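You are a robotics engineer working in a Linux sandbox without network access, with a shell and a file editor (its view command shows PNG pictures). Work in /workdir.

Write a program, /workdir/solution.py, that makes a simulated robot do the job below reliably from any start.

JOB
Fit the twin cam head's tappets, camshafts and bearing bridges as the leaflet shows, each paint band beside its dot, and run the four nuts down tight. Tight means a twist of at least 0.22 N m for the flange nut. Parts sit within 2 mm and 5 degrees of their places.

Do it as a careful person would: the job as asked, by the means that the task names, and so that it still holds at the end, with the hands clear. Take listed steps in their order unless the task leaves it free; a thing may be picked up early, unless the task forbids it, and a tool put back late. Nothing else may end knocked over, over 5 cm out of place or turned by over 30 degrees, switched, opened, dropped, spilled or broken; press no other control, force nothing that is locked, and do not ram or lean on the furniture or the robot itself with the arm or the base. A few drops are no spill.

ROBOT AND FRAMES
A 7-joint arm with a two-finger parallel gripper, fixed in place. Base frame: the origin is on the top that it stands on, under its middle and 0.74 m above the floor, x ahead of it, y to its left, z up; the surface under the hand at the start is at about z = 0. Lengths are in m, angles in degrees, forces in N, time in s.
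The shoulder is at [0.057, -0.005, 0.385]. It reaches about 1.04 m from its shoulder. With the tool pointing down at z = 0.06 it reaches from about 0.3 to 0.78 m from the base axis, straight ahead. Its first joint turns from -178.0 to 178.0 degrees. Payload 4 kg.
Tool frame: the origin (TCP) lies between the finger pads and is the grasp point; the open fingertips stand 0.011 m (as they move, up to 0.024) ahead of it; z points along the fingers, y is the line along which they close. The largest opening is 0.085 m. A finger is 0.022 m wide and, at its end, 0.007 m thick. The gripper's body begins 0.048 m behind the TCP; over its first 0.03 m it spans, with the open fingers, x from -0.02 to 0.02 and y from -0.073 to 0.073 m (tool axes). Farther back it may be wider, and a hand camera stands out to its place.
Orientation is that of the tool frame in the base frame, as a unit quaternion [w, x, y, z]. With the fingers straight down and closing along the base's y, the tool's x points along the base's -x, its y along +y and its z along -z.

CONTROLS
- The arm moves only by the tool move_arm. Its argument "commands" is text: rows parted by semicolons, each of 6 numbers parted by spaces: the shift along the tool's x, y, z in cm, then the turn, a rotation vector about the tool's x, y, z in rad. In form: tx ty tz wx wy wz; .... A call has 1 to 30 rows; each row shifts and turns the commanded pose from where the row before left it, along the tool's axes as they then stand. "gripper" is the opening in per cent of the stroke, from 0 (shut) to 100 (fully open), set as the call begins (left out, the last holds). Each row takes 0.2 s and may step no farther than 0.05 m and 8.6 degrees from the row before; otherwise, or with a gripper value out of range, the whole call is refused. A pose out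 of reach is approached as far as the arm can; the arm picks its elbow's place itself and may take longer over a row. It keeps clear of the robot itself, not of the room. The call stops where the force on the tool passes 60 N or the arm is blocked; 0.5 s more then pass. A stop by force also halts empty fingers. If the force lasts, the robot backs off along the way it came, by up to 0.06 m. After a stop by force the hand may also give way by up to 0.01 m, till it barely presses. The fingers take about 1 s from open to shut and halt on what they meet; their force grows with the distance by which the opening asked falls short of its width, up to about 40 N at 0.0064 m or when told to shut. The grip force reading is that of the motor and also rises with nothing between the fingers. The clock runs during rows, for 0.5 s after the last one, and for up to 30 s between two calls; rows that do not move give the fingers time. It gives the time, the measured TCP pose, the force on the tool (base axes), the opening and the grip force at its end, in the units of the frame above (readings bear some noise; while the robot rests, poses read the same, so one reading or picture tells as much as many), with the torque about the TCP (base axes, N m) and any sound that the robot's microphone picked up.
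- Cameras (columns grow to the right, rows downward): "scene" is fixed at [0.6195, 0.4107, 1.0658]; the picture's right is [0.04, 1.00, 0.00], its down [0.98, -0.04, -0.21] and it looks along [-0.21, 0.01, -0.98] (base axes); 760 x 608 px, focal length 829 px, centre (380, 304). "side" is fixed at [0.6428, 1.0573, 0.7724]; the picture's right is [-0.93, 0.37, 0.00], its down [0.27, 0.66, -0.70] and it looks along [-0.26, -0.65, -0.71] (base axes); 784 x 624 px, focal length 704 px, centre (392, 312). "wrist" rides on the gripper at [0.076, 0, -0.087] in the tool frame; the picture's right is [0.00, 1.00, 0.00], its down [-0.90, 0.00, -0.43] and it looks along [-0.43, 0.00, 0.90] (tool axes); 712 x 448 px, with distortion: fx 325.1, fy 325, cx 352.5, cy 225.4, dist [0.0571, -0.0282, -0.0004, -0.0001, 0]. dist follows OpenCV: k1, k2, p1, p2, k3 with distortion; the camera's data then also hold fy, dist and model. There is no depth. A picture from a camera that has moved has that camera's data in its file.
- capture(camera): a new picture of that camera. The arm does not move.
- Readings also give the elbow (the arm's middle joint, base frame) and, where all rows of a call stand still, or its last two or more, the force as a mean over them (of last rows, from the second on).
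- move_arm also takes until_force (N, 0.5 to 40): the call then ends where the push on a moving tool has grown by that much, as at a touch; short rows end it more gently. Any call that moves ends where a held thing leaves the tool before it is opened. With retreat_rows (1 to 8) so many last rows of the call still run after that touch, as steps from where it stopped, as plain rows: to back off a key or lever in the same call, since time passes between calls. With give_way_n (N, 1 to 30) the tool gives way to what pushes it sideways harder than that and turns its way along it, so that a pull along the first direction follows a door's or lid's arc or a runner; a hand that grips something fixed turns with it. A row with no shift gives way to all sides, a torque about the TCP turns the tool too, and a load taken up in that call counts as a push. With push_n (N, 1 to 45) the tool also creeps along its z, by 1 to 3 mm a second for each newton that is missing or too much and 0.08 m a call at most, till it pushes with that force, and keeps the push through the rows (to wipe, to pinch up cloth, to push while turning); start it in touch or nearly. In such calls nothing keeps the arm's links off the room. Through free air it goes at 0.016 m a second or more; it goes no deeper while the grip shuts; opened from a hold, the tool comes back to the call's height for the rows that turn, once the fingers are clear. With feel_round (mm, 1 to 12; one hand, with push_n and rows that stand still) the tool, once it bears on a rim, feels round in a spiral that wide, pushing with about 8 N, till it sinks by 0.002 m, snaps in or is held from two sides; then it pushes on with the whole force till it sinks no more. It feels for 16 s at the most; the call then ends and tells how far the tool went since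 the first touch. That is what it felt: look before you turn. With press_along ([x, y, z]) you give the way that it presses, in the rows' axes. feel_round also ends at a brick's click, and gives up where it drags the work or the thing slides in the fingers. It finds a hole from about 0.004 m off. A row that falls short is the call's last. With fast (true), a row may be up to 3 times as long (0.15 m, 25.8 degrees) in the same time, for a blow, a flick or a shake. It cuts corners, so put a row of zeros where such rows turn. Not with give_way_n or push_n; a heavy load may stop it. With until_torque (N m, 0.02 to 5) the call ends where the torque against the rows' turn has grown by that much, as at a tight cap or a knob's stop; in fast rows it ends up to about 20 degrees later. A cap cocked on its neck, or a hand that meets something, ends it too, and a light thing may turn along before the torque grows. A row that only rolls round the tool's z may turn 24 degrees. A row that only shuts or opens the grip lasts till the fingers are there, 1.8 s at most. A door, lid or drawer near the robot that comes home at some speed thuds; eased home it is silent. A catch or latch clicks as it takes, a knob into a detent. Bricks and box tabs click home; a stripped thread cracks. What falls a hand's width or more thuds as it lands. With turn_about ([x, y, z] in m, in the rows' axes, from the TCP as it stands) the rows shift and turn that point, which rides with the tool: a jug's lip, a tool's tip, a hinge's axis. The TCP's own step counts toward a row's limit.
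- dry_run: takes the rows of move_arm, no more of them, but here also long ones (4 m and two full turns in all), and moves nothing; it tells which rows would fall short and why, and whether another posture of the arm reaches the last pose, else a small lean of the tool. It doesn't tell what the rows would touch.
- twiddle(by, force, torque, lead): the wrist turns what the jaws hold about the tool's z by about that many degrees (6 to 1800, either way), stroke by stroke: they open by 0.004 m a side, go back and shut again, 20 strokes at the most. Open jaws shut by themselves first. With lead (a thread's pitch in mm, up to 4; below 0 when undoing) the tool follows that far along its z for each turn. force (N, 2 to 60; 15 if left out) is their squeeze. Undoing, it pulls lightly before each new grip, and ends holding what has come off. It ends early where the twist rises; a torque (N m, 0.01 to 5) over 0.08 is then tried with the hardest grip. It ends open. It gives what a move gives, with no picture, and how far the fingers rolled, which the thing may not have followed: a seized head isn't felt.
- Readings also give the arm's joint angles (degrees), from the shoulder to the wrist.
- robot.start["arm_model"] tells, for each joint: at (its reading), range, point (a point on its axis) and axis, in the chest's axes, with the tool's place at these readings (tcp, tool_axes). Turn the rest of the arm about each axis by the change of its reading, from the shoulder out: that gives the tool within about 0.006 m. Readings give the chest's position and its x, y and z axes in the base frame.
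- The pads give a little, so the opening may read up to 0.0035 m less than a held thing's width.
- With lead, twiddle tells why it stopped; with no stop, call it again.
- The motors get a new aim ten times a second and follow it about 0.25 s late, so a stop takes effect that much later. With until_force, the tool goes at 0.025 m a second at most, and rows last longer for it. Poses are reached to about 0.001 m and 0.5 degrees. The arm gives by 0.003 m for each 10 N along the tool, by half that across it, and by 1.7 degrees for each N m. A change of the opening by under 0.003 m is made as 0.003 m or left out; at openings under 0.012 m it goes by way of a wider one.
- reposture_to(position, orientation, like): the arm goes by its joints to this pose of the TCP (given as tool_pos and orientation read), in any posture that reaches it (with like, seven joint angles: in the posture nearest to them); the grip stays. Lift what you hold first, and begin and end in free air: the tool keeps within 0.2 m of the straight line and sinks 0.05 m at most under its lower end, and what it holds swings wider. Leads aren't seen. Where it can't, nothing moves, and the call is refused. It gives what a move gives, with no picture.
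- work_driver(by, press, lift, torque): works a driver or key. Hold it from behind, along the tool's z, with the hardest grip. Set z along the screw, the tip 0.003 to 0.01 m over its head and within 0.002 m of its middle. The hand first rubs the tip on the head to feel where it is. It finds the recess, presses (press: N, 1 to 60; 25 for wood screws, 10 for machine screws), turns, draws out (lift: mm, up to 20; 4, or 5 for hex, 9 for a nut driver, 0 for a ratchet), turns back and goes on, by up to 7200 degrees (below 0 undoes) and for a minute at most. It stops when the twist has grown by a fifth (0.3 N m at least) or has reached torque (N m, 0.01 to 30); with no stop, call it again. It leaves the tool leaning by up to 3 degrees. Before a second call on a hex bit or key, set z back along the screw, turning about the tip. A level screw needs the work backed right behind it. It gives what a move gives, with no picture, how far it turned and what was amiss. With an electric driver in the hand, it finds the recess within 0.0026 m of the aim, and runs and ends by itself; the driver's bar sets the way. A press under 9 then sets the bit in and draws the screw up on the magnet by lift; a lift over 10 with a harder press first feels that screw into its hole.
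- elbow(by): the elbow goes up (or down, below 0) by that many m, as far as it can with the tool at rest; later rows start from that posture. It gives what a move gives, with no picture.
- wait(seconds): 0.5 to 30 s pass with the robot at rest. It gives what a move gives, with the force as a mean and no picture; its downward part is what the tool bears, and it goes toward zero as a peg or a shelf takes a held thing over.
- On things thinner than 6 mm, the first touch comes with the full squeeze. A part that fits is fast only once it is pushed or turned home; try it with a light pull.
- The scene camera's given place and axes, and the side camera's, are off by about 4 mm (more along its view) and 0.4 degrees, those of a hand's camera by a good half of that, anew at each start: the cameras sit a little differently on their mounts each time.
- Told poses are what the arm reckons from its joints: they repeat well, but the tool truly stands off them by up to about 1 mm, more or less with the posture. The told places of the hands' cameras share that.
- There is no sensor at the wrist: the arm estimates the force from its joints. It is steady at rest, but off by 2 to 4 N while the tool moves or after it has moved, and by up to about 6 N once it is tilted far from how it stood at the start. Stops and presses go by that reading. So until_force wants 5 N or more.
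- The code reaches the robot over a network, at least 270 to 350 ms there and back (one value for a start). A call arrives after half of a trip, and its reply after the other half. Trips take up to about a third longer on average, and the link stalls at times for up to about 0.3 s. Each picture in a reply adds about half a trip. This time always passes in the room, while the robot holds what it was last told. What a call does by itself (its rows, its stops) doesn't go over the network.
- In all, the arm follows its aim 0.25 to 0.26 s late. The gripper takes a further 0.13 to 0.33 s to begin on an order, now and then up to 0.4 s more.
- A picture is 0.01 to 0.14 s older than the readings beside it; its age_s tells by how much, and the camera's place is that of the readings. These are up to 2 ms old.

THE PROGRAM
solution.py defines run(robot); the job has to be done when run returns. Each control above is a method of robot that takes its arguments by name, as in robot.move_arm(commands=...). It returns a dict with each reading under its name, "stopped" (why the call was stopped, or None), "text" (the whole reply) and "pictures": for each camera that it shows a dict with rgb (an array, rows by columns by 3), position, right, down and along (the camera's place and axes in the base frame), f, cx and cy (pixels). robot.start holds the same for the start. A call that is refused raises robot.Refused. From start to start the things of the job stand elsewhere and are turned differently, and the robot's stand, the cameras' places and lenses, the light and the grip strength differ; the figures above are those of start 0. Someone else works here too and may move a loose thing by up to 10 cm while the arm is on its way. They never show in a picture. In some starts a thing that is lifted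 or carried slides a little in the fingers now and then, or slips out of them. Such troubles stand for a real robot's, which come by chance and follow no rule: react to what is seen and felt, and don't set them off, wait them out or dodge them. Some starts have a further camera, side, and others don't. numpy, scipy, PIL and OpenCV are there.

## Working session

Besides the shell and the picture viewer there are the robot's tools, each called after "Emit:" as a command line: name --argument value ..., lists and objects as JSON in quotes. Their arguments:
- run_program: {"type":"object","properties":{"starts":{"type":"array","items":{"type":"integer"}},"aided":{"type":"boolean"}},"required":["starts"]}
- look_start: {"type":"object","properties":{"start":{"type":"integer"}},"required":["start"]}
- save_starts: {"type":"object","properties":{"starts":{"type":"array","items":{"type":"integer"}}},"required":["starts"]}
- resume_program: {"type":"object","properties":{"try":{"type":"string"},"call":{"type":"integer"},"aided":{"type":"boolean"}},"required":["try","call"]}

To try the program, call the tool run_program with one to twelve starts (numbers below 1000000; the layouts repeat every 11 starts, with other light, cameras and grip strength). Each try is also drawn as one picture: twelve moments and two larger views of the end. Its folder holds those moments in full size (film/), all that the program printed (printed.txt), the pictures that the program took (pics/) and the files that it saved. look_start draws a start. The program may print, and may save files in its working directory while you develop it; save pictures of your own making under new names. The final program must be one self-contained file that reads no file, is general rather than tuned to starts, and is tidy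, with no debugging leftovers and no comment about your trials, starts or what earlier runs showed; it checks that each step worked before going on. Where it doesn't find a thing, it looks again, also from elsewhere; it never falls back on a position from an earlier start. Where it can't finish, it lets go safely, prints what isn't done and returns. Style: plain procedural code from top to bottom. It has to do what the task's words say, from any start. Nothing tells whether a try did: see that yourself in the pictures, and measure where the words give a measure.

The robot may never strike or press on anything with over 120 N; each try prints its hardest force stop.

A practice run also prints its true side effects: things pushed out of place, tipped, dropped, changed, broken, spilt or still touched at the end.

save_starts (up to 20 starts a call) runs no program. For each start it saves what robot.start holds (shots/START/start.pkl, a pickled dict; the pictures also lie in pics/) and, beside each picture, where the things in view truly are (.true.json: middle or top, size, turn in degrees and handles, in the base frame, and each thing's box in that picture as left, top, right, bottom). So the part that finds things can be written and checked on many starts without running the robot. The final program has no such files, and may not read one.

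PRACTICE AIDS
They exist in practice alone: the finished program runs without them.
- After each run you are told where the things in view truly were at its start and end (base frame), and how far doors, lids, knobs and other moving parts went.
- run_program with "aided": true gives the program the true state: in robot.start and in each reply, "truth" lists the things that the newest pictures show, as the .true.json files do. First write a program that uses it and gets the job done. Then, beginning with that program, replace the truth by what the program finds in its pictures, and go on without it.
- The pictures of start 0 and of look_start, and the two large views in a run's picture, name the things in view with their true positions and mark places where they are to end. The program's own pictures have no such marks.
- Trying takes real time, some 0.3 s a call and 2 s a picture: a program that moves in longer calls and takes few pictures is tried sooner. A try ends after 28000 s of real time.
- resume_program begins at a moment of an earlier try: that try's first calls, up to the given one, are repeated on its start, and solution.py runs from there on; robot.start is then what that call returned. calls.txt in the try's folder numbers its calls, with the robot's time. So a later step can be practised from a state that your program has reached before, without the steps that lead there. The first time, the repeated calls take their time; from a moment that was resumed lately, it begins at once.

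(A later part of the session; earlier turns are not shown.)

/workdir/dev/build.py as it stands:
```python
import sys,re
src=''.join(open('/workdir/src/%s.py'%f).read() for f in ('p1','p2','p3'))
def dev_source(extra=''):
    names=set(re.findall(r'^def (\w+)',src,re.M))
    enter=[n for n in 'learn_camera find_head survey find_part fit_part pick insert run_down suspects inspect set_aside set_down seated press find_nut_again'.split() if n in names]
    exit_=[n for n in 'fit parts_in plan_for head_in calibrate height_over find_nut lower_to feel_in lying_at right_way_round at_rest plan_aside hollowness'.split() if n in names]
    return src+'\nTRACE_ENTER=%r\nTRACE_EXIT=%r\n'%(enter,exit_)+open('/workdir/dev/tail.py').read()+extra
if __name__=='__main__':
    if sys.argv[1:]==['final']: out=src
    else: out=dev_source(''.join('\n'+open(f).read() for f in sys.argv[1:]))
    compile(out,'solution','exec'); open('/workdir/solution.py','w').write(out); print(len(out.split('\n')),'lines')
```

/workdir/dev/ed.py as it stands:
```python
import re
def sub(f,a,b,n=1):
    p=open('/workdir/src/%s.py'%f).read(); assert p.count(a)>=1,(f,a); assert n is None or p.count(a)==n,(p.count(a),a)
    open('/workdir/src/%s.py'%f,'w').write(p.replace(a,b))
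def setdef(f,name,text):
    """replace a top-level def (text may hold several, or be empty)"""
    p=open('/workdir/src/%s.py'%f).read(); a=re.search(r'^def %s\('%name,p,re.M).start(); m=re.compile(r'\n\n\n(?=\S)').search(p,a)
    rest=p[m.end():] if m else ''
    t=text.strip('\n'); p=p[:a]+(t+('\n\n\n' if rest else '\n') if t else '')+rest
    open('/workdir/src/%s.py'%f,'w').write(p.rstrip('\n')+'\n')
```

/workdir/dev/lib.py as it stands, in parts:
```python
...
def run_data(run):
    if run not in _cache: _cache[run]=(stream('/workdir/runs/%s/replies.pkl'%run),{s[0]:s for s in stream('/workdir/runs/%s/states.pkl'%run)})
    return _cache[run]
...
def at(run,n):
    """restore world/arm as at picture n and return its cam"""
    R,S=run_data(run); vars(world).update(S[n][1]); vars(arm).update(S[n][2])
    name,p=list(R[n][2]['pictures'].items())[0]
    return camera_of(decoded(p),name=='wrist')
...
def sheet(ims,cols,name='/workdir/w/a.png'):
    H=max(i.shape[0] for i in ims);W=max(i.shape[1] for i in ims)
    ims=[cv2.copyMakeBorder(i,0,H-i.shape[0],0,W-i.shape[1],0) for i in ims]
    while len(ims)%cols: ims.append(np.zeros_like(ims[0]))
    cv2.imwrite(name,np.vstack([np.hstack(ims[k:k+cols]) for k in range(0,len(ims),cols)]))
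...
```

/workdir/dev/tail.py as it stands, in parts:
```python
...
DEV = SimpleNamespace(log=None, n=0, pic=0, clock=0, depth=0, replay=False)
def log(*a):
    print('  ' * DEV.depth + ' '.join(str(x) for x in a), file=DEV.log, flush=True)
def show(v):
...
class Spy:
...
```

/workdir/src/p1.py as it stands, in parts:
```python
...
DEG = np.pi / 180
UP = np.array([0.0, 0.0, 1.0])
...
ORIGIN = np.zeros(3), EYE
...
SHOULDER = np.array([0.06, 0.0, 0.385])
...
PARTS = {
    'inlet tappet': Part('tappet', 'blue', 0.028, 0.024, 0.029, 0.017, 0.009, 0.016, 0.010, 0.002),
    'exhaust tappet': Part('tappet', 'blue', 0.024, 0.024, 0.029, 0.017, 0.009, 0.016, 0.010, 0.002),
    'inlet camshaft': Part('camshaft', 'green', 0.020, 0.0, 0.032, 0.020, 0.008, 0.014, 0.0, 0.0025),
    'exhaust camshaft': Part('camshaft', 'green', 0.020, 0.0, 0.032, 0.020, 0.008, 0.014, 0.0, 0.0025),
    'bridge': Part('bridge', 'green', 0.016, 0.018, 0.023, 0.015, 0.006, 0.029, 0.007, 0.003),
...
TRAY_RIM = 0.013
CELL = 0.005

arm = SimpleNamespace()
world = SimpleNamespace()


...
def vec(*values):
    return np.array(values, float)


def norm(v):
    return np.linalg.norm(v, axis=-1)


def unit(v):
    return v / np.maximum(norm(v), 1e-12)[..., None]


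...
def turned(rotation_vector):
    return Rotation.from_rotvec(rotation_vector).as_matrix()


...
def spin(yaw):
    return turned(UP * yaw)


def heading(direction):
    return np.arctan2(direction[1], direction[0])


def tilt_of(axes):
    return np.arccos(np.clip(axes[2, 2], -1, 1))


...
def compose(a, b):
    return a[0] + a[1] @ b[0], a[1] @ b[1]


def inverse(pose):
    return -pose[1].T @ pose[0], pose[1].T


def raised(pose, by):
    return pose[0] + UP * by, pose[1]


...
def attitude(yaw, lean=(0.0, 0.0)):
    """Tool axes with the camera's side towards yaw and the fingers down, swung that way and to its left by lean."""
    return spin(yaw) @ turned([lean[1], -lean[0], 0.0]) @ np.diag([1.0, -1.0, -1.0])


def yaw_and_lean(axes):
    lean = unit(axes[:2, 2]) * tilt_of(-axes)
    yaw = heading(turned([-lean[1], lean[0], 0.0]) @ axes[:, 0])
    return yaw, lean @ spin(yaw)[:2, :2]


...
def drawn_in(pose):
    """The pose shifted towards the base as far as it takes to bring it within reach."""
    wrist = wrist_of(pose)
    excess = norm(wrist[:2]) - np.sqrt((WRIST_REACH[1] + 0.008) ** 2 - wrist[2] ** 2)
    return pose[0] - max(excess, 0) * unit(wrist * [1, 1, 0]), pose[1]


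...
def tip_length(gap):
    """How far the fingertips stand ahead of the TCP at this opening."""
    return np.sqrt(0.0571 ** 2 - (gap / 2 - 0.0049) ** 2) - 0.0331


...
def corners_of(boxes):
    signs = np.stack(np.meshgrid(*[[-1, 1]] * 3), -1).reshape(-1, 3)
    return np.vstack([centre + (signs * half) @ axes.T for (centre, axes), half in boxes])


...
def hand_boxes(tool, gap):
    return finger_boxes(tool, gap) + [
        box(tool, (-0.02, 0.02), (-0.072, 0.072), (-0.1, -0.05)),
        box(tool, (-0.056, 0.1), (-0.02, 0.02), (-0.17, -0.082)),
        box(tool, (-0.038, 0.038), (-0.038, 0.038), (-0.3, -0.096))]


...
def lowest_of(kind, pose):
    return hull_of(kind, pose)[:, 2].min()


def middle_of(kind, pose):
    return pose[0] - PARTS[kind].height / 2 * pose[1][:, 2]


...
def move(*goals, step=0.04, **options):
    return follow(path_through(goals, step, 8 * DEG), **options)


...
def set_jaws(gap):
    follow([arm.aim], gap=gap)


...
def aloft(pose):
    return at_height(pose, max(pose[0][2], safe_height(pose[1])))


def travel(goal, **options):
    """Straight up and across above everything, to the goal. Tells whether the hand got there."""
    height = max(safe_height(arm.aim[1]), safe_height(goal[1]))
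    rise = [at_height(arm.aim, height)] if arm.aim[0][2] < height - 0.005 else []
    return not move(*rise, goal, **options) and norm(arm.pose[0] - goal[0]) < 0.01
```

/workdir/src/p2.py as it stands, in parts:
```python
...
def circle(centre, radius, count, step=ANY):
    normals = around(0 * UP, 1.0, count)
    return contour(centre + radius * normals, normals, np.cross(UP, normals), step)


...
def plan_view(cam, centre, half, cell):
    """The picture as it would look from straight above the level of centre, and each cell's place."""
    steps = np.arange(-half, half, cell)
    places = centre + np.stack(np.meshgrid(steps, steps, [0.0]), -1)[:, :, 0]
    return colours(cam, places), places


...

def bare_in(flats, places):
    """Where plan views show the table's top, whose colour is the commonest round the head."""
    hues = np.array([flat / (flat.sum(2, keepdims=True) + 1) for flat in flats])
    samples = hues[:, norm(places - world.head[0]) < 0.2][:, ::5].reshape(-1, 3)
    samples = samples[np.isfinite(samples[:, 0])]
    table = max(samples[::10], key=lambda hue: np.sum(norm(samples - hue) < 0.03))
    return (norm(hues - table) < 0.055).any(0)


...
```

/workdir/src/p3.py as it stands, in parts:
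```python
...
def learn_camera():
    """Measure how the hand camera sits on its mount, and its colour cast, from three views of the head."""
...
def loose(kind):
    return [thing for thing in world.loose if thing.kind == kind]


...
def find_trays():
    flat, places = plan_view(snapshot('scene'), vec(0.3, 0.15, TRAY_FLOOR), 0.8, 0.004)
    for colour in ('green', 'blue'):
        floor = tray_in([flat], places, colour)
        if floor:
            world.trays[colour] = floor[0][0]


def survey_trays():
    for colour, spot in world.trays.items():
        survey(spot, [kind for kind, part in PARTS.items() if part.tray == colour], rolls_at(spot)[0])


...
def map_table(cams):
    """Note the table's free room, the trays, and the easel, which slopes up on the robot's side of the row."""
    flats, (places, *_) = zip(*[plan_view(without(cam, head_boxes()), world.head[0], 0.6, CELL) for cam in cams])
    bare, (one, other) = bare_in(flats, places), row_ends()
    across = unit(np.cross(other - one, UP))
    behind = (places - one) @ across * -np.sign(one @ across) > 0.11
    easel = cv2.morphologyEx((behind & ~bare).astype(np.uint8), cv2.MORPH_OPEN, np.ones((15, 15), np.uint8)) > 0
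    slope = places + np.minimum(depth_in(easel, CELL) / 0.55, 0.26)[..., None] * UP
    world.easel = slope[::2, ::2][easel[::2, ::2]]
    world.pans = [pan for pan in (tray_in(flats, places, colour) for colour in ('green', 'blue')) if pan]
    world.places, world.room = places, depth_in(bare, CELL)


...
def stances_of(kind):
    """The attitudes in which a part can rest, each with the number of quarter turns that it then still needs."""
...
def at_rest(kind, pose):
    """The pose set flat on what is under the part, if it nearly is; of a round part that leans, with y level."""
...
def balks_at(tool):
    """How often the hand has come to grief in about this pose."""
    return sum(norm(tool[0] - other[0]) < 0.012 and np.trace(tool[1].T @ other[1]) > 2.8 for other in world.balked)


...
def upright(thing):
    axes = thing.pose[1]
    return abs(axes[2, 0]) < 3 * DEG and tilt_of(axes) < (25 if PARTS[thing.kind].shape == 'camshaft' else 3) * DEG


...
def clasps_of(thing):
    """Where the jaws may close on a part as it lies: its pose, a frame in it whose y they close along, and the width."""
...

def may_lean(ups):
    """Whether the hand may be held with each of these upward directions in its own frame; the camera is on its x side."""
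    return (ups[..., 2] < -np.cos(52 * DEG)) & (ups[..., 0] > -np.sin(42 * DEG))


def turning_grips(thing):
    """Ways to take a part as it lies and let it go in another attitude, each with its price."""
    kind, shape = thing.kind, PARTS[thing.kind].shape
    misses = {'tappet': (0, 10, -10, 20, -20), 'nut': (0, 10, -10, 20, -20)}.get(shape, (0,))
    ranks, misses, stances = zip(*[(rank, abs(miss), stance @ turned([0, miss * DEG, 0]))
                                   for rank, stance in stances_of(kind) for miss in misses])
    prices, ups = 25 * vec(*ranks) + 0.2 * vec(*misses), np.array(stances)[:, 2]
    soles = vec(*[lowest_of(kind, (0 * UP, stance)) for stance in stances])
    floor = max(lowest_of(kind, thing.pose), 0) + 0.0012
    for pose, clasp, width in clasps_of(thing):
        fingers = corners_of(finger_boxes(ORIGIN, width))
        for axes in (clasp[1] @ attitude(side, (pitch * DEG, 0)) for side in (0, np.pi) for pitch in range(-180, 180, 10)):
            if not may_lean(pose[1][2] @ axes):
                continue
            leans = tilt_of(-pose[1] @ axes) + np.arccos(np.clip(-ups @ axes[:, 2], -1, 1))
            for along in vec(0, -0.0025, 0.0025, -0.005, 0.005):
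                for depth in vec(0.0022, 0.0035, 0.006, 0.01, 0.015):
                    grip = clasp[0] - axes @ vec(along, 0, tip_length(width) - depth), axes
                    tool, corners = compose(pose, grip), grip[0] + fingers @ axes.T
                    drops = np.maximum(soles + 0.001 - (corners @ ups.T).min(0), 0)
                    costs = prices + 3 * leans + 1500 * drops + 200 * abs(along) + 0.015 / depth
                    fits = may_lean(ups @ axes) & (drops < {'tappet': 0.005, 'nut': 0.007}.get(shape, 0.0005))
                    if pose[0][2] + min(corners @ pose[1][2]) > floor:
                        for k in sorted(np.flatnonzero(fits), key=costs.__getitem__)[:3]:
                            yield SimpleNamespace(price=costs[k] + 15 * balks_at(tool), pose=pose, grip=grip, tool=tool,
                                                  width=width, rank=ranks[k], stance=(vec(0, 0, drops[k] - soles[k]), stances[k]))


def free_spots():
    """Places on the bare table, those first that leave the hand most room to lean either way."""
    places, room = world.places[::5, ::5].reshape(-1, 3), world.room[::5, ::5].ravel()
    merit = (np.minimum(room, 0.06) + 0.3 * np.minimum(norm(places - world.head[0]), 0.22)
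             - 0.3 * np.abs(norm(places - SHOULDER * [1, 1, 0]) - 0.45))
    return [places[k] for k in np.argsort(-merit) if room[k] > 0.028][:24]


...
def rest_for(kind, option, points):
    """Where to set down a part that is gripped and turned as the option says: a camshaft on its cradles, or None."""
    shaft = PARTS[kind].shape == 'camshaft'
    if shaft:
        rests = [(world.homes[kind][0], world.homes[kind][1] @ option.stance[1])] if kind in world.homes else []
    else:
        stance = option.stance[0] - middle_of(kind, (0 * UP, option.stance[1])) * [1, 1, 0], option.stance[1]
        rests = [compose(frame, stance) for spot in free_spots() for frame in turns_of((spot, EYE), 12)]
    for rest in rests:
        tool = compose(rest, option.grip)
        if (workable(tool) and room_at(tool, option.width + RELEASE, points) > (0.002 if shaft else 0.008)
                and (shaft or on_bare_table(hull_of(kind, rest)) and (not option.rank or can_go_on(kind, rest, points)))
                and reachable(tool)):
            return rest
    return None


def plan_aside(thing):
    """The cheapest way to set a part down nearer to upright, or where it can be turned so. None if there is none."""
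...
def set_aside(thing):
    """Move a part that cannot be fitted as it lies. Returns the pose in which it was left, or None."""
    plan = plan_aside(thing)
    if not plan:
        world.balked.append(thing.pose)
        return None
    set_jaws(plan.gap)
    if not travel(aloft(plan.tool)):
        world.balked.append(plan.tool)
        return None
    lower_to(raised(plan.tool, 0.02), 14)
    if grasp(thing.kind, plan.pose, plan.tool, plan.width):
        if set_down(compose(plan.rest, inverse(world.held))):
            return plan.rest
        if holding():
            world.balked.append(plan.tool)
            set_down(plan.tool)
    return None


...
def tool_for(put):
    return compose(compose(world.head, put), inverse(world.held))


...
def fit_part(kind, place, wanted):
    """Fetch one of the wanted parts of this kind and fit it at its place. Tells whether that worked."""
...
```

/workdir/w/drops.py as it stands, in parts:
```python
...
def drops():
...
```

```bash
cd /workdir && cat > w/t52.py <<'E'
exec(open('/workdir/w/drops.py').read())
import sys
feasible=lambda *a: True
def P(pose):
    if pose[1][2,2]<-0.55: y,l=yaw_and_lean(pose[1]); return '<%s y%.0f l%s>'%((pose[0]*1000).round(1),y/DEG,(l/DEG).round())
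    return '<%s tilt%.0f to%.0f>'%((pose[0]*1000).round(1),tilt_of(pose[1])/DEG,heading(pose[1][:,2])/DEG)
ims=[]
for s in map(int,sys.argv[1:]):
    run='018_start%d'%s; R,S=run_data(run)
    ns=[n for n in sorted(S) if 'wrist' in R[n][2]['pictures']]
    wide=[n for n in ns if S[n][2]['pose'][0][2]>0.22 and not S[n][1]['held']]
    cams=[at(run,n) for n in wide]; at(run,ns[7]); world.pans=[]; world.balked=[]
    world.homes={t.kind:t.pose for t in world.loose}
    t0=time.time(); map_table(cams); print(run,len(cams),'map %.1fs'%(time.time()-t0),[ (p[1][:2]*2000).round() for p in world.pans])
    flat=np.nanmedian([plan_view(c,world.head[0],0.6,CELL)[0] for c in cams],0)
    im=np.nan_to_num(flat,nan=60).astype(np.uint8)[:,:,::-1].copy(); im[world.room>0]=im[world.room>0]//2+(0,100,0); im=cv2.resize(im,None,fx=2,fy=2)
    px=lambda p:tuple(((p-world.places[0,0])[:2]/CELL*2).astype(int))
    for p in world.easel: cv2.circle(im,px(p),1,(int(p[2]*900),0,255),-1)
    for k,p in enumerate(free_spots()): cv2.circle(im,px(p),3 if k<6 else 1,(0,255,255),-1)
    for b in world.pans: cv2.polylines(im,[cv2.convexHull(np.array([px(p) for p in corners_of([b])]))],True,(255,255,255),1)
    ims.append(im)
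    if len(sys.argv)>3: continue
    spot=free_spots()[5]
    for kind,turn in (('inlet tappet',(0,90,0)),('exhaust tappet',(0,180,0)),('nut',(0,180,0)),('nut',(0,100,0)),('bridge',(90,0,0)),('bridge',(180,0,0)),('exhaust camshaft',(100,0,0))):
        axes=spin(1.0)@turned(vec(*turn)*DEG); pose=(spot-middle_of(kind,(0*UP,axes)),axes); pose=raised(pose,-lowest_of(kind,pose))
        keep=list(world.loose)
        if 'cam' in kind: world.loose=[t for t in world.loose if t.kind!=kind]
        for k in range(4):
            th=SimpleNamespace(kind=kind,pose=at_rest(kind,pose),stray=True)
            if upright(th): print('   upright'); break
            t0=time.time(); o=plan_aside(th)
            if not o: print(kind,turn,'NONE %.1fs'%(time.time()-t0)); break
            inh=inverse(o.grip); print(kind,turn,'%.1fs'%(time.time()-t0),'price %.0f rank %.1f w%.1f'%(o.price,o.rank,o.width*1000),P(o.tool),'->',P(compose(o.rest,o.grip)),P(o.rest),'low %.1f'%(lowest_of(kind,o.rest)*1000))
            pose=o.rest
            if 'cam' not in kind:
                st=max(stances_of(kind),key=lambda s:pose[1][2]@s[1][2])[1]; off=np.cross(pose[1]@st[2],UP); pose=(pose[0],turned(unit(off)*np.arcsin(norm(off)))@pose[1]); pose=raised(pose,-lowest_of(kind,pose))
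        world.loose=keep
sheet(ims,4)
E
python3 w/t52.py 0 2; python3 w/t52.py 0 1 2 3 4 5 8 9
```

```text
018_start0 8 map 0.3s [array([269., 196.]), array([186., 267.])]
inlet tappet (0, 90, 0) 0.1s price 8 rank 0.0 w28.0 <[ 468.  -146.    25.1] y-123 l[50. -0.]> -> <[ 426.3 -137.7   25.9] y-150 l[-40.   0.]> <[ 435.9 -132.2   24.7] tilt0 to0> low 0.7
   upright
exhaust tappet (0, 180, 0) 0.1s price 34 rank 1.0 w24.0 <[ 465.6 -149.8   27.2] y57 l[-30.  -0.]> -> <[ 424.2 -138.9   25.2] y30 l[50. -0.]> <[ 446.1 -126.3   11.8] tilt100 to30> low 0.0
exhaust tappet (0, 180, 0) 0.0s price 9 rank 0.0 w24.0 <[ 443.3 -127.9   27.2] y30 l[-30.  -0.]> -> <[ 424.2 -138.9   25.2] y30 l[50.  0.]> <[ 437.7 -131.1   25.7] tilt10 to30> low 0.0
   upright
nut (0, 180, 0) 0.1s price 37 rank 1.0 w17.4 <[ 464.1 -152.1   27. ] y57 l[-10.   0.]> -> <[ 421.2 -140.7   24.8] y30 l[50.  0.]> <[ 438.9 -130.4    6.1] tilt120 to30> low 0.0
nut (0, 180, 0) 0.0s price 28 rank 1.0 w17.4 <[ 432.6 -134.1   26.5] y30 l[0. 0.]> -> <[ 432.5 -132.2   26.5] y0 l[0. 0.]> <[ 439.8 -132.2    7.4] tilt100 to0> low 0.0
nut (0, 180, 0) 0.0s price 28 rank 1.0 w17.4 <[ 432.5 -132.2   26.5] y0 l[0. 0.]> -> <[ 432.5 -132.2   26.5] y0 l[0. 0.]> <[ 439.8 -132.2    7.4] tilt100 to0> low 0.0
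nut (0, 180, 0) 0.0s price 28 rank 1.0 w17.4 <[ 432.5 -132.2   26.5] y0 l[0. 0.]> -> <[ 432.5 -132.2   26.5] y0 l[0. 0.]> <[ 439.8 -132.2    7.4] tilt100 to0> low 0.0
nut (0, 100, 0) 0.0s price 28 rank 1.0 w17.4 <[ 459.1 -160.    26.5] y57 l[0. 0.]> -> <[ 432.5 -132.2   26.5] y0 l[0. 0.]> <[ 439.8 -132.2    7.4] tilt100 to0> low 0.0
nut (0, 100, 0) 0.0s price 28 rank 1.0 w17.4 <[ 432.5 -132.2   26.5] y0 l[0. 0.]> -> <[ 432.5 -132.2   26.5] y0 l[0. 0.]> <[ 439.8 -132.2    7.4] tilt100 to0> low 0.0
nut (0, 100, 0) 0.0s price 28 rank 1.0 w17.4 <[ 432.5 -132.2   26.5] y0 l[0. 0.]> -> <[ 432.5 -132.2   26.5] y0 l[0. 0.]> <[ 439.8 -132.2    7.4] tilt100 to0> low 0.0
nut (0, 100, 0) 0.0s price 28 rank 1.0 w17.4 <[ 432.5 -132.2   26.5] y0 l[0. 0.]> -> <[ 432.5 -132.2   26.5] y0 l[0. 0.]> <[ 439.8 -132.2    7.4] tilt100 to0> low 0.0
bridge (90, 0, 0) 0.1s price 35 rank 1.0 w18.0 <[ 455.9 -165.    26.8] y-123 l[-40.   0.]> -> <[ 435.9 -113.4   65.3] y-90 l[50.  0.]> <[ 444.9 -132.2   56. ] tilt90 to0> low 0.0
bridge (90, 0, 0) 0.1s price 9 rank 0.0 w16.0 <[ 451.2 -132.2   66.5] y0 l[-40.   0.]> -> <[ 426.8 -137.4   24.8] y30 l[50.  0.]> <[ 435.9 -132.2   18.5] tilt0 to0> low 0.5
   upright
bridge (180, 0, 0) 0.1s price 35 rank 1.0 w16.0 <[ 467.6 -146.7   26. ] y-123 l[50. -0.]> -> <[ 450.6 -123.7   68.4] y30 l[-40.  -0.]> <[ 428.1 -136.7   56. ] tilt90 to-150> low 0.0
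bridge (180, 0, 0) 0.1s price 9 rank 0.0 w16.0 <[ 421.2 -140.6   63.7] y30 l[50.  0.]> -> <[ 443.6 -132.2   26.4] y0 l[-40.   0.]> <[ 435.9 -132.2   18.5] tilt0 to0> low 0.5
   upright
exhaust camshaft (100, 0, 0) 2.3s price 17 rank 0.3 w20.0 <[ 478.3 -158.8   37.8] y57 l[ 0. 50.]> -> <[349.7 680.4  49.6] y90 l[  0. -30.]> <[359.9 672.5  32. ] tilt20 to0> low 5.8
   upright
018_start2 8 map 0.3s [array([198., 276.]), array([269., 188.])]
inlet tappet (0, 90, 0) 0.1s price 9 rank 0.0 w28.0 <[174.1 471.4  27.2] y57 l[-40.  -0.]> -> <[-168.   387.1   27.5] y0 l[40.  0.]> <[-154.8  387.1   26.1] tilt10 to0> low 0.0
   upright
exhaust tappet (0, 180, 0) 0.2s price 34 rank 1.0 w24.0 <[172.8 469.5  27.2] y57 l[-30.  -0.]> -> <[-188.6  375.4   25.2] y60 l[50.  0.]> <[-176.   397.3   11.8] tilt100 to60> low 0.0
exhaust tappet (0, 180, 0) 0.1s price 9 rank 0.0 w24.0 <[-177.6  394.5   27.2] y60 l[-30.  -0.]> -> <[-170.4  387.1   25.2] y0 l[50.  0.]> <[-154.8  387.1   25.7] tilt10 to0> low 0.0
   upright
nut (0, 180, 0) 0.2s price 37 rank 1.0 w17.4 <[171.3 467.1  27. ] y57 l[-10.   0.]> -> <[-190.4  372.4   24.8] y60 l[50.  0.]> <[-180.2  390.1    6.1] tilt120 to60> low 0.0
nut (0, 180, 0) 0.1s price 28 rank 1.0 w17.4 <[-183.8  383.8   26.5] y60 l[0. 0.]> -> <[-156.9  383.7   26.5] y90 l[0. 0.]> <[-156.9  391.     7.4] tilt100 to90> low 0.0
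nut (0, 180, 0) 0.1s price 28 rank 1.0 w17.4 <[-156.9  383.7   26.5] y90 l[0. 0.]> -> <[-156.9  383.7   26.5] y90 l[0. 0.]> <[-156.9  391.     7.4] tilt100 to90> low 0.0
nut (0, 180, 0) 0.1s price 28 rank 1.0 w17.4 <[-156.9  383.7   26.5] y90 l[0. 0.]> -> <[-156.9  383.7   26.5] y90 l[0. 0.]> <[-156.9  391.     7.4] tilt100 to90> low 0.0
nut (0, 100, 0) 0.1s price 28 rank 1.0 w17.4 <[166.3 459.3  26.5] y57 l[0. 0.]> -> <[-156.9  383.7   26.5] y90 l[0. 0.]> <[-156.9  391.     7.4] tilt100 to90> low 0.0
nut (0, 100, 0) 0.1s price 28 rank 1.0 w17.4 <[-156.9  383.7   26.5] y90 l[0. 0.]> -> <[-156.9  383.7   26.5] y90 l[0. 0.]> <[-156.9  391.     7.4] tilt100 to90> low 0.0
nut (0, 100, 0) 0.1s price 28 rank 1.0 w17.4 <[-156.9  383.7   26.5] y90 l[0. 0.]> -> <[-156.9  383.7   26.5] y90 l[0. 0.]> <[-156.9  391.     7.4] tilt100 to90> low 0.0
nut (0, 100, 0) 0.1s price 28 rank 1.0 w17.4 <[-156.9  383.7   26.5] y90 l[0. 0.]> -> <[-156.9  383.7   26.5] y90 l[0. 0.]> <[-156.9  391.     7.4] tilt100 to90> low 0.0
bridge (90, 0, 0) 0.1s price 35 rank 1.0 w18.0 <[173.1 469.9  26.8] y57 l[-40.  -0.]> -> <[-175.7  387.1   65.3] y-0 l[50. -0.]> <[-156.9  378.1   56. ] tilt90 to-90> low 0.0
bridge (90, 0, 0) 0.1s price 9 rank 0.0 w16.0 <[-156.9  370.1   63.7] y90 l[50.  0.]> -> <[-156.9  394.8   26.4] y90 l[-40.   0.]> <[-156.9  387.1   18.5] tilt0 to0> low 0.5
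   upright
bridge (180, 0, 0) 0.1s price 35 rank 1.0 w16.0 <[173.1 469.9  27.9] y57 l[-40.  -0.]> -> <[-172.5  403.4   65.3] y-120 l[50. -0.]> <[-186.4  379.3   56. ] tilt90 to-120> low 0.0
bridge (180, 0, 0) 0.1s price 9 rank 0.0 w16.0 <[-190.4  372.4   63.7] y60 l[50.  0.]> -> <[-156.9  394.8   26.4] y90 l[-40.   0.]> <[-156.9  387.1   18.5] tilt0 to0> low 0.5
   upright
exhaust camshaft (100, 0, 0) 8.6s price 33 rank 1.2 w20.0 <[171.6 462.9  31.7] y54 l[19. 20.]> -> <[ 48.7 317.7  39.3] y174 l[ 20. -10.]> <[ 51.5 318.7  32. ] tilt70 to82> low 6.2
exhaust camshaft (100, 0, 0) 12.7s price 17 rank 0.5 w20.0 <[ 47.1 323.4  39.1] y-13 l[-18. -31.]> -> <[ 46.4 317.9  40.1] y-6 l[-20.  10.]> <[ 51.5 318.7  32. ] tilt30 to82> low 5.6
exhaust camshaft (100, 0, 0) 0.3s price 3 rank 0.0 w20.0 <[ 45.5 322.5  40.1] y-10 l[-10. -20.]> -> <[ 44.9 318.   40.5] y-7 l[-10.  10.]> <[ 51.5 318.7  32. ] tilt0 to173> low 8.5
   upright
018_start0 8 map 0.3s [array([269., 196.]), array([186., 267.])]
018_start1 8 map 0.2s [array([293., 198.]), array([188., 265.])]
018_start2 8 map 0.2s [array([198., 276.]), array([269., 188.])]
018_start3 8 map 0.3s [array([285., 200.]), array([269., 189.])]
018_start4 8 map 0.3s [array([279., 200.]), array([266., 189.])]
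018_start5 8 map 0.3s [array([200., 280.]), array([188., 265.])]
018_start8 8 map 0.3s [array([198., 313.]), array([270., 192.])]
018_start9 7 map 0.2s [array([198., 285.]), array([190., 266.])]
```

View /workdir/w/a.png

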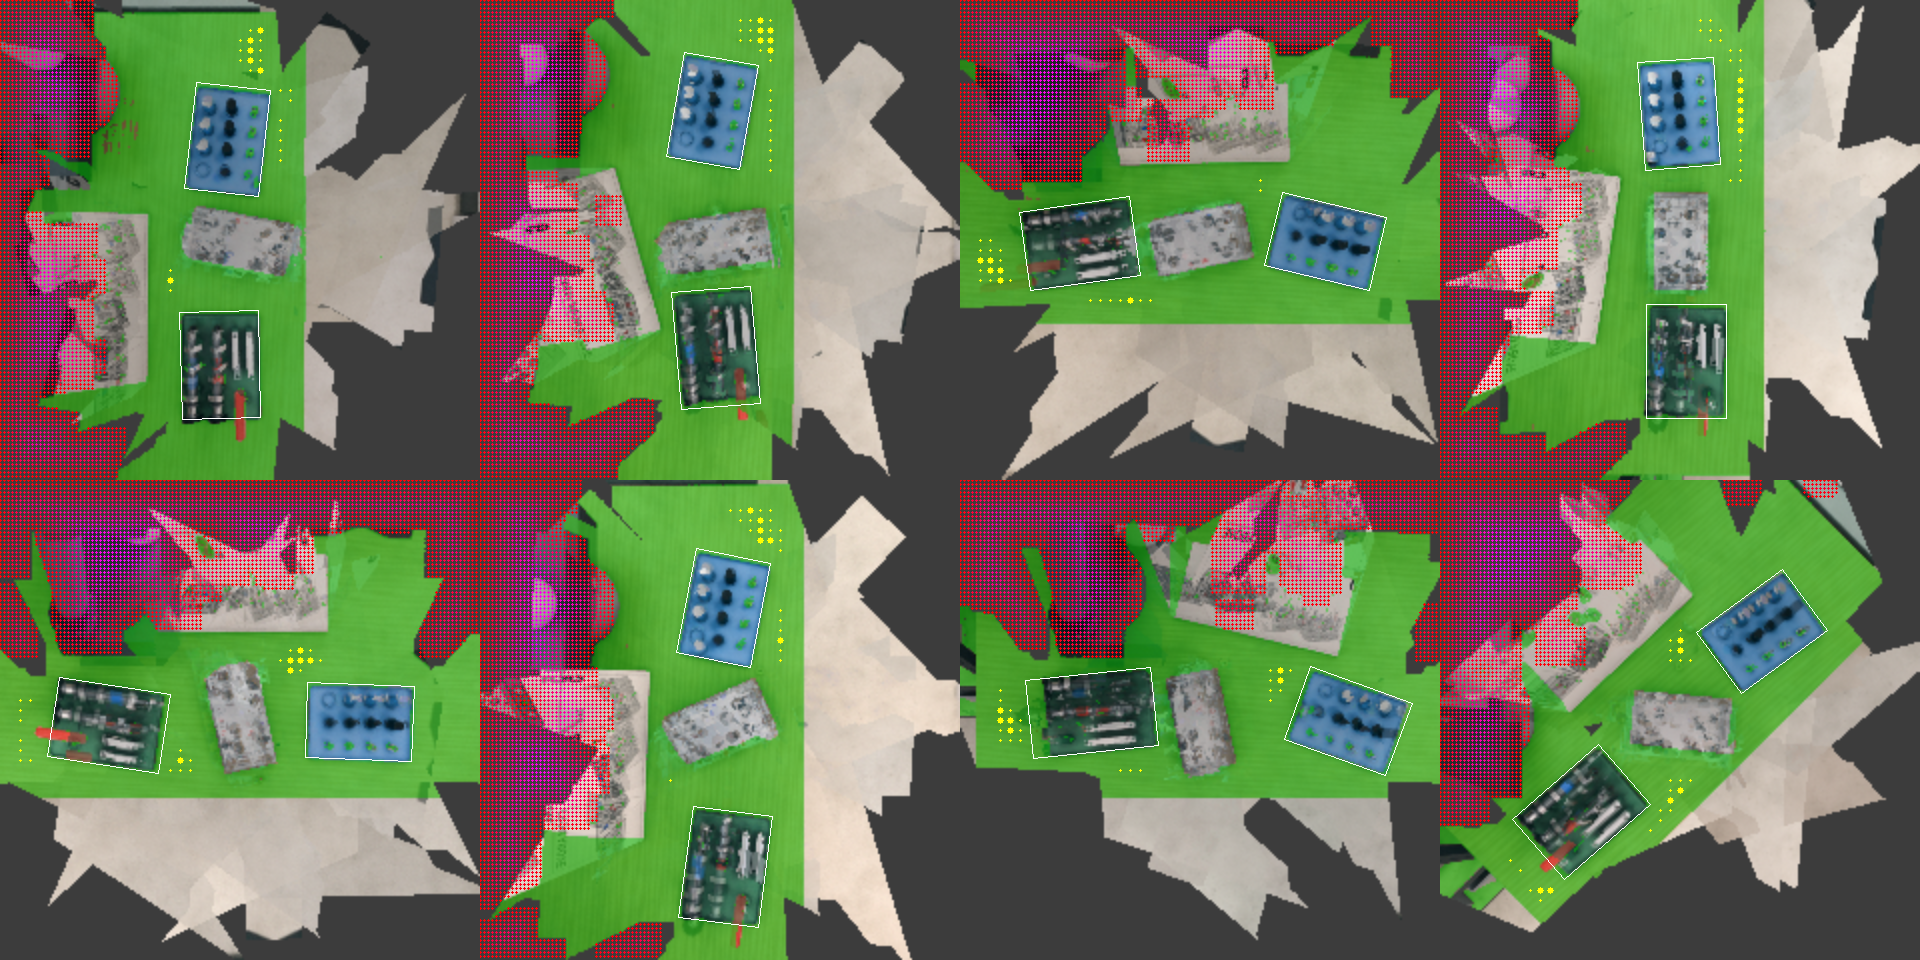

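```bash
cd /workdir && python3 - <<'E'
exec(open('/workdir/dev/ed.py').read())
sub('p2','''    return (norm(hues - table) < 0.055).any(0)
''','''    bare = [cv2.medianBlur((norm(hue - table) < 0.055).astype(np.uint8), 3) for hue in hues]
    return np.any([opened(mask, 5) for mask in bare], 0)
''')
sub('p2','''def bare_in(''','''def opened(mask, cells):
    """The mask without what is narrower than so many cells."""
    return cv2.morphologyEx(mask.astype(np.uint8), cv2.MORPH_OPEN, np.ones((cells, cells), np.uint8)) > 0


def bare_in(''')
sub('p3','''    easel = cv2.morphologyEx((behind & ~bare).astype(np.uint8), cv2.MORPH_OPEN, np.ones((15, 15), np.uint8)) > 0
''','''    easel = opened(behind & ~opened(bare, 9), 15)
''')
setdef('p3','may_lean','''
def may_lean(ups):
    """Whether the hand may be held with each of these upward directions in its own frame; the camera is on its x side."""
    x, y, z = np.moveaxis(ups, -1, 0)
    return (z < -np.cos(52 * DEG)) & (x > -np.sin(42 * DEG)) & (np.abs(y) < np.sin(42 * DEG))
''')
setdef('p3','turning_grips','''
def turning_grips(thing):
    """Ways to take a part as it lies and let it go in another attitude, or so near to one that it tips into it."""
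    kind, shape = thing.kind, PARTS[thing.kind].shape
    tipping = {'tappet': {0: 20, 1: 20}, 'nut': {0: 40, 1: 10}}.get(shape, {})
    ends = [(rank, miss * DEG, stance @ turned([0, miss * DEG, 0])) for rank, stance in stances_of(kind)
            for miss in range(-40, 41, 10) if abs(miss) <= tipping.get(rank, 0)]
    prices, ups, soles = map(np.array, zip(*[(25 * rank + 10 * abs(miss), axes[2], lowest_of(kind, (0 * UP, axes)))
                                             for rank, miss, axes in ends]))
    floor = max(lowest_of(kind, thing.pose), 0) + 0.0012
    for pose, clasp, width in clasps_of(thing):
        hand = corners_of(hand_boxes(ORIGIN, width))
        for axes in (clasp[1] @ attitude(side, (pitch * DEG, 0)) for side in (0, np.pi) for pitch in range(-180, 180, 10)):
            leans = tilt_of(-pose[1] @ axes) + np.arccos(np.clip(-ups @ axes[:, 2], -1, 1))
            for along, depth in PAD_SPOTS if may_lean(pose[1][2] @ axes) else []:
                grip = clasp[0] - axes @ vec(along, 0, tip_length(width) - depth), axes
                tool, corners = compose(pose, grip), grip[0] + hand @ axes.T
                drops = np.maximum(soles + 0.001 - (corners @ ups.T).min(0), 0)
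                costs = prices + 3 * leans + 1000 * drops + 200 * abs(along) + 0.02 / depth + 15 * balks_at(tool)
                fits = may_lean(ups @ axes) & (drops < (0.007 if tipping else 0.0005))
                if pose[0][2] + min(corners @ pose[1][2]) > floor:
                    for k in sorted(np.flatnonzero(fits), key=costs.__getitem__)[:3]:
                        yield SimpleNamespace(price=costs[k], pose=pose, grip=grip, tool=tool, width=width, rank=ends[k][0],
                                              miss=ends[k][1], stance=((drops[k] - soles[k]) * UP, ends[k][2]))
''')
sub('p1','CELL = 0.005\n','''CELL = 0.005

# Where on a pad a part may be held: how far along the tool's x from its middle, and from its tip.
PAD_SPOTS = [(along / 1000, depth / 1000) for along in (0, -2.5, 2.5, -5, 5) for depth in (2.2, 3.5, 6, 10, 15)]
''')
sub('p3','def free_spots():','def free_spots(near):')
sub('p3','''             - 0.3 * np.abs(norm(places - SHOULDER * [1, 1, 0]) - 0.45))''','''             - 0.3 * np.abs(norm(places - SHOULDER * [1, 1, 0]) - 0.45) - 0.06 * norm(places - near))''')
sub('p3','for spot in free_spots() for','for spot in free_spots(option.pose[0]) for')
sub('p3','''            return plan.rest
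''','''            return compose(plan.rest, (0 * UP, turned([0, -plan.miss, 0])))
''')
E
sed -i 's/free_spots()/free_spots(world.head[0])/g' w/t52.py
python3 w/t52.py 0 | grep -v "^bridge\|tappet"; python3 w/t52.py 1 2 3 9 >/dev/null
cat > dev/x_slip.py <<'E'
# practice: let go of parts on the way, then leave the rest to the program
def truth_near(kind, p, r=0.12):
    truth = DEV.truth if hasattr(DEV, 'truth') else []
    truth = truth['things'] if isinstance(truth, dict) else truth
    name = {'nut': 'flange nut', 'bridge': 'bearing bridge'}.get(kind, kind)
    ts = sorted([t for t in truth if t['name'] == name], key=lambda t: norm(vec(*t['centre']) - p))
    return ' '.join('%s y%.0f tilt%d' % (vec(*t['centre']) * 1000, t['yaw'], t.get('tilt', -1)) for t in ts[:1])
_keep = Spy.keep
def keep(self, name, kw, r):
    if name == 'capture' and 'truth' in r: DEV.truth = r['truth']
    _keep(self, name, kw, r)
Spy.keep = keep
_inspect2 = inspect
def inspect(kind, spot, expected=None):
    ok = _inspect2(kind, spot, expected)
    got = world.loose[-1].pose if ok else None
    log('INSPECT', kind, '#%d' % DEV.n, 'got', ok and '%s tilt%.0f' % (middle_of(kind, got) * 1000, tilt_of(got[1]) / DEG), 'truth', truth_near(kind, spot))
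    return ok
_insert2 = insert
def insert(plan):
    if DEV.drop:
        DEV.drop = False; rng = DEV.rng
        a, b = aloft(arm.aim), aloft(tool_for(plan.put))
        yaw, lean = yaw_and_lean(a[1])
        new = lean + vec(rng.uniform(-25, 25), rng.uniform(-25, 25)) * DEG * (0.3 if 'cam' in world.kind else 1)
        p = a[0] + rng.uniform(0.05, 1.0) * (b[0] - a[0])
        travel(drawn_in((p, attitude(yaw, new))))
        set_jaws(0.05); log('DROP', world.kind, show(p)); world.held = None
        move((arm.aim[0], attitude(yaw, lean)))
        return False
    return _insert2(plan)
def do_job(todo):
    DEV.rng = np.random.default_rng(SEED + int(arm.robot.start['pictures']['scene']['rgb'].sum()) % 100000)
    learn_camera(); find_trays(); survey_trays()
    for k, drop in ORDER:
        kind, place = todo[k]
        DEV.drop = drop
        wanted = len(loose(kind))
        ok = fit_part(kind, place, wanted)
        log('RESULT', kind, ok, 'left', len(loose(kind)), 'of', wanted); print(kind, ok, len(loose(kind)), wanted, end='; ')
    todo.clear()
E
cat > dev/o_tap.py <<'E'
SEED = 1; ORDER = [(0, True), (4, True), (1, True), (5, True)]
E
python3 dev/build.py dev/x_slip.py dev/o_tap.py
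```

```text
018_start0 8 map 0.3s [array([269., 196.]), array([186., 267.])]
   upright
   upright
nut (0, 180, 0) 0.8s price 41 rank 1.0 w17.4 <[254.7 479.7  25.2] y-63 l[50.  0.]> -> <[526.2 167.8  27.8] y0 l[-20.   0.]> <[507.1 167.8   6.6] tilt110 to180> low 0.0
nut (0, 180, 0) 0.1s price 18 rank 0.0 w17.4 <[502.  167.8  25.6] y-0 l[50.  0.]> -> <[500.2 167.8  26.4] y180 l[-10.   0.]> <[513.5 167.8  12.9] tilt40 to0> low 1.2
   upright
nut (0, 100, 0) 0.3s price 19 rank 0.0 w17.4 <[263.6 472.1  27.9] y57 l[-10.   0.]> -> <[223.5 475.1  24.8] y-150 l[50. -0.]> <[208.7 466.5  13.5] tilt40 to-150> low 1.8
   upright
   upright
   upright
exhaust camshaft (100, 0, 0) 6.3s price 33 rank 1.2 w20.0 <[267.2 473.3  38.3] y57 l[ 0. 10.]> -> <[355.1 680.4  44.9] y90 l[  0. -20.]> <[359.9 672.5  32. ] tilt70 to0> low 6.2
exhaust camshaft (100, 0, 0) 4.3s price 19 rank 0.5 w20.0 <[365.6 674.4  47.7] y-93 l[-19. -20.]> -> <[354.2 674.3  47.7] y-86 l[-19.  20.]> <[359.9 672.5  32. ] tilt30 to0> low 5.6
exhaust camshaft (100, 0, 0) 0.2s price 4 rank 0.0 w20.0 <[362.7 677.5  39.7] y-93 l[-19. -20.]> -> <[358.4 677.5  40.1] y-88 l[-20.  10.]> <[359.9 672.5  32. ] tilt0 to-92> low 8.5
   upright
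1972 lines
```

View /workdir/w/a.png

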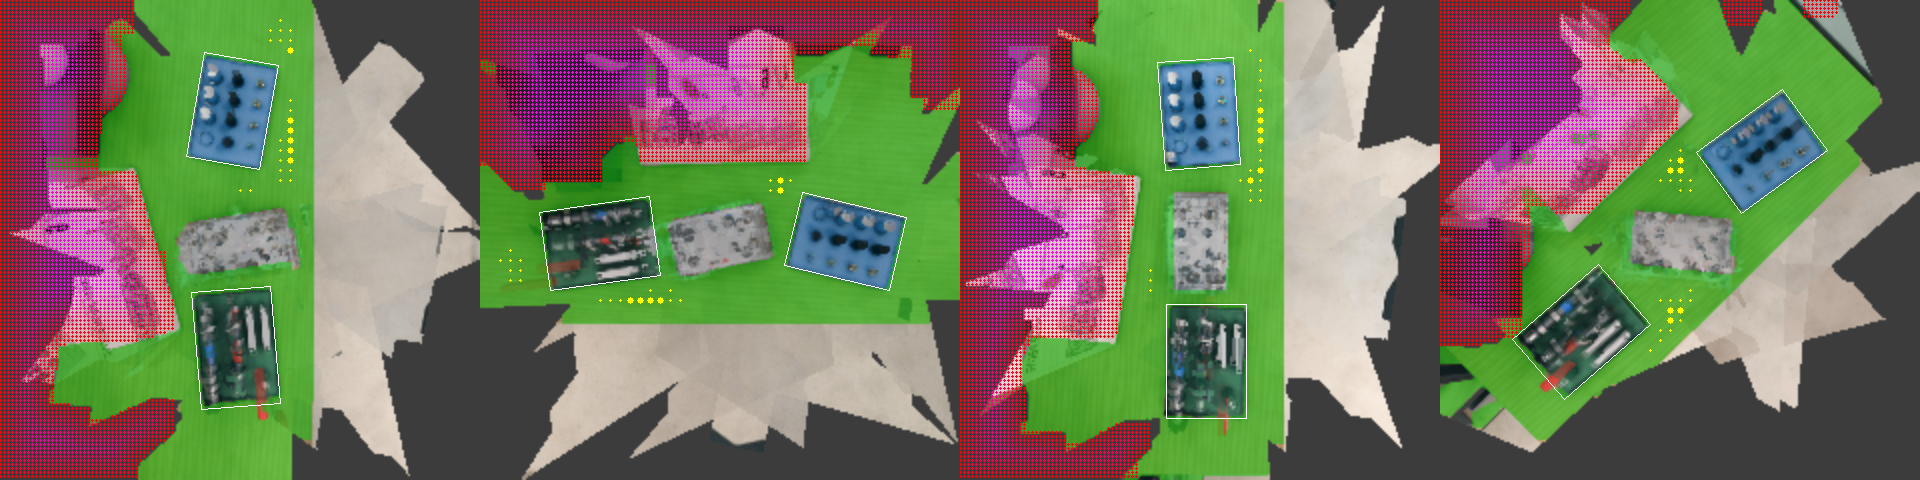

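Emit:
run_program --starts '[0,2,9]' --aided true

```text
start 0: the program ran to its end; ended at 1141 s after 477 calls; force stops 0; side effects: none; picture: runs/020_start0/film.png
truly, at the start (base frame, m): twin cam head middle [0.41, 0.368, 0.058], turned 11.0 degrees; inlet tappet middle [0.333, 0.043, 0.017], turned 96.0 degrees; inlet tappet middle [0.327, 0.092, 0.017], turned 96.0 degrees; inlet tappet middle [0.322, 0.142, 0.017], turned 96.0 degrees; inlet tappet middle [0.316, 0.192, 0.017], turned 96.0 degrees; inlet camshaft middle [0.302, 0.682, 0.032], turned 89.0 degrees; exhaust tappet middle [0.387, 0.049, 0.017], turned 96.0 degrees; exhaust tappet middle [0.382, 0.098, 0.017], turned 96.0 degrees; exhaust tappet middle [0.376, 0.148, 0.017], turned 96.0 degrees; exhaust tappet middle [0.371, 0.198, 0.017], turned 96.0 degrees; exhaust camshaft middle [0.358, 0.681, 0.032], turned 89.0 degrees; bearing bridge middle [0.397, 0.635, 0.014], turned -1.0 degrees; bearing bridge middle [0.431, 0.634, 0.014], turned -1.0 degrees; flange nut middle [0.442, 0.055, 0.015], turned 96.0 degrees; flange nut middle [0.437, 0.104, 0.015], turned 96.0 degrees; flange nut middle [0.431, 0.154, 0.015], turned 96.0 degrees
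truly, at the end (base frame, m): twin cam head middle [0.41, 0.368, 0.058], turned 11.0 degrees; inlet tappet middle [0.333, 0.043, 0.017], turned 96.0 degrees; inlet tappet middle [0.327, 0.092, 0.017], turned 96.0 degrees; inlet tappet middle [0.371, 0.389, 0.058], turned 127.0 degrees; inlet tappet middle [0.331, 0.382, 0.058], turned 157.0 degrees; inlet camshaft middle [0.302, 0.682, 0.032], turned 89.0 degrees; exhaust tappet middle [0.387, 0.049, 0.017], turned 96.0 degrees; exhaust tappet middle [0.382, 0.098, 0.017], turned 96.0 degrees; exhaust tappet middle [0.382, 0.334, 0.058], turned 142.0 degrees; exhaust tappet middle [0.341, 0.327, 0.058], turned 112.0 degrees; exhaust camshaft middle [0.358, 0.681, 0.032], turned 89.0 degrees; bearing bridge middle [0.397, 0.635, 0.014], turned -1.0 degrees; bearing bridge middle [0.431, 0.634, 0.014], turned -1.0 degrees; flange nut middle [0.442, 0.055, 0.015], turned 96.0 degrees; flange nut middle [0.437, 0.104, 0.015], turned 96.0 degrees; flange nut middle [0.431, 0.154, 0.015], turned 96.0 degrees
inlet tappet True 3 4; exhaust tappet True 3 4; inlet tappet True 2 3; exhaust tappet True 2 3; robot time 1141, calls 477, pics 103, real 1046

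start 2: the program ran to its end; ended at 861 s after 313 calls; force stops 0; side effects: none; picture: runs/020_start2/film.png
truly, at the start (base frame, m): twin cam head middle [0.343, 0.312, 0.058], turned 169.0 degrees; inlet tappet middle [0.736, 0.28, 0.017], turned -167.0 degrees; inlet tappet middle [0.688, 0.269, 0.017], turned -167.0 degrees; inlet tappet middle [0.639, 0.258, 0.017], turned -167.0 degrees; inlet tappet middle [0.59, 0.246, 0.017], turned -167.0 degrees; inlet camshaft middle [0.036, 0.265, 0.032], turned 172.0 degrees; exhaust tappet middle [0.724, 0.334, 0.017], turned -167.0 degrees; exhaust tappet middle [0.675, 0.323, 0.017], turned -167.0 degrees; exhaust tappet middle [0.627, 0.311, 0.017], turned -167.0 degrees; exhaust tappet middle [0.578, 0.3, 0.017], turned -167.0 degrees; exhaust camshaft middle [0.043, 0.32, 0.032], turned 172.0 degrees; bearing bridge middle [0.094, 0.353, 0.014], turned 82.0 degrees; bearing bridge middle [0.099, 0.387, 0.014], turned 82.0 degrees; flange nut middle [0.711, 0.388, 0.015], turned -167.0 degrees; flange nut middle [0.663, 0.376, 0.015], turned -167.0 degrees; flange nut middle [0.614, 0.365, 0.015], turned -167.0 degrees
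truly, at the end (base frame, m): twin cam head middle [0.343, 0.312, 0.058], turned 169.0 degrees; inlet tappet middle [0.736, 0.28, 0.017], turned -167.0 degrees; inlet tappet middle [0.688, 0.269, 0.017], turned -167.0 degrees; inlet tappet middle [0.639, 0.258, 0.017], turned -167.0 degrees; inlet tappet middle [0.118, 0.181, 0.014], turned -82.0 degrees; inlet camshaft middle [0.036, 0.265, 0.032], turned 172.0 degrees; exhaust tappet middle [0.724, 0.334, 0.017], turned -167.0 degrees; exhaust tappet middle [0.675, 0.323, 0.017], turned -167.0 degrees; exhaust tappet middle [0.627, 0.311, 0.017], turned -167.0 degrees; exhaust tappet middle [0.578, 0.3, 0.017], turned -167.0 degrees; exhaust camshaft middle [0.043, 0.32, 0.032], turned 172.0 degrees; bearing bridge middle [0.094, 0.353, 0.014], turned 82.0 degrees; bearing bridge middle [0.099, 0.387, 0.014], turned 82.0 degrees; flange nut middle [0.711, 0.388, 0.015], turned -167.0 degrees; flange nut middle [0.663, 0.376, 0.015], turned -167.0 degrees; flange nut middle [0.614, 0.365, 0.015], turned -167.0 degrees
s]
             ~~~~~~~~~~^^^^^^^^^^^^^^^^^^^^^^^^^^^^^^^^^^^^^^^^^^^^^^^
  File "solution.py", line 706, in find_edges
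    values = colours(cam, points[:, None] + normals[:, None] * offsets[:, None])
  File "solution.py", line 488, in colours
    return sampled(cam.image, project(cam, points))
  File "solution.py", line 483, in sampled
    values = cv2.remap(image, grid, None, cv2.INTER_LINEAR, borderMode=cv2.BORDER_CONSTANT, borderValue=(np.nan,) * 3)
cv2.error: OpenCV(4.12.0) /io/opencv/modules/imgproc/src/imgwarp.cpp:1703: error: (-215:Assertion failed) !_map1.empty() in function 'remap'


robot time 861, calls 313, pics 107, real 905

start 9: the program ran to its end; ended at 1230 s after 497 calls; force stops 0; side effects: none; picture: runs/020_start9/film.png
truly, at the start (base frame, m): twin cam head middle [0.476, 0.002, 0.058], turned 5.0 degrees; inlet tappet middle [0.707, -0.306, 0.017], turned 144.0 degrees; inlet tappet middle [0.666, -0.277, 0.017], turned 144.0 degrees; inlet tappet middle [0.626, -0.248, 0.017], turned 144.0 degrees; inlet tappet middle [0.585, -0.218, 0.017], turned 144.0 degrees; inlet camshaft middle [0.196, 0.183, 0.032], turned 139.0 degrees; exhaust tappet middle [0.739, -0.262, 0.017], turned 144.0 degrees; exhaust tappet middle [0.699, -0.233, 0.017], turned 144.0 degrees; exhaust tappet middle [0.658, -0.203, 0.017], turned 144.0 degrees; exhaust tappet middle [0.618, -0.174, 0.017], turned 144.0 degrees; exhaust camshaft middle [0.233, 0.225, 0.032], turned 139.0 degrees; bearing bridge middle [0.293, 0.225, 0.014], turned 49.0 degrees; bearing bridge middle [0.316, 0.25, 0.014], turned 49.0 degrees; flange nut middle [0.771, -0.218, 0.015], turned 144.0 degrees; flange nut middle [0.731, -0.188, 0.015], turned 144.0 degrees; flange nut middle [0.69, -0.159, 0.015], turned 144.0 degrees
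truly, at the end (base frame, m): twin cam head middle [0.476, 0.002, 0.058], turned 5.0 degrees; inlet tappet middle [0.707, -0.306, 0.017], turned 144.0 degrees; inlet tappet middle [0.666, -0.277, 0.017], turned 144.0 degrees; inlet tappet middle [0.44, 0.027, 0.058], turned -7.0 degrees; inlet tappet middle [0.399, 0.023, 0.058], turned -52.0 degrees; inlet camshaft middle [0.196, 0.183, 0.032], turned 139.0 degrees; exhaust tappet middle [0.739, -0.262, 0.017], turned 144.0 degrees; exhaust tappet middle [0.698, -0.233, 0.017], turned 144.0 degrees; exhaust tappet middle [0.444, -0.029, 0.058], turned 156.0 degrees; exhaust tappet middle [0.404, -0.032, 0.058], turned -47.0 degrees; exhaust camshaft middle [0.233, 0.225, 0.032], turned 139.0 degrees; bearing bridge middle [0.293, 0.225, 0.014], turned 49.0 degrees; bearing bridge middle [0.316, 0.25, 0.014], turned 49.0 degrees; flange nut middle [0.771, -0.217, 0.015], turned 144.0 degrees; flange nut middle [0.731, -0.188, 0.015], turned 144.0 degrees; flange nut middle [0.69, -0.159, 0.015], turned 144.0 degrees
inlet tappet True 3 4; exhaust tappet True 3 4; inlet tappet True 2 3; exhaust tappet True 2 3; robot time 1230, calls 497, pics 113, real 1149
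```

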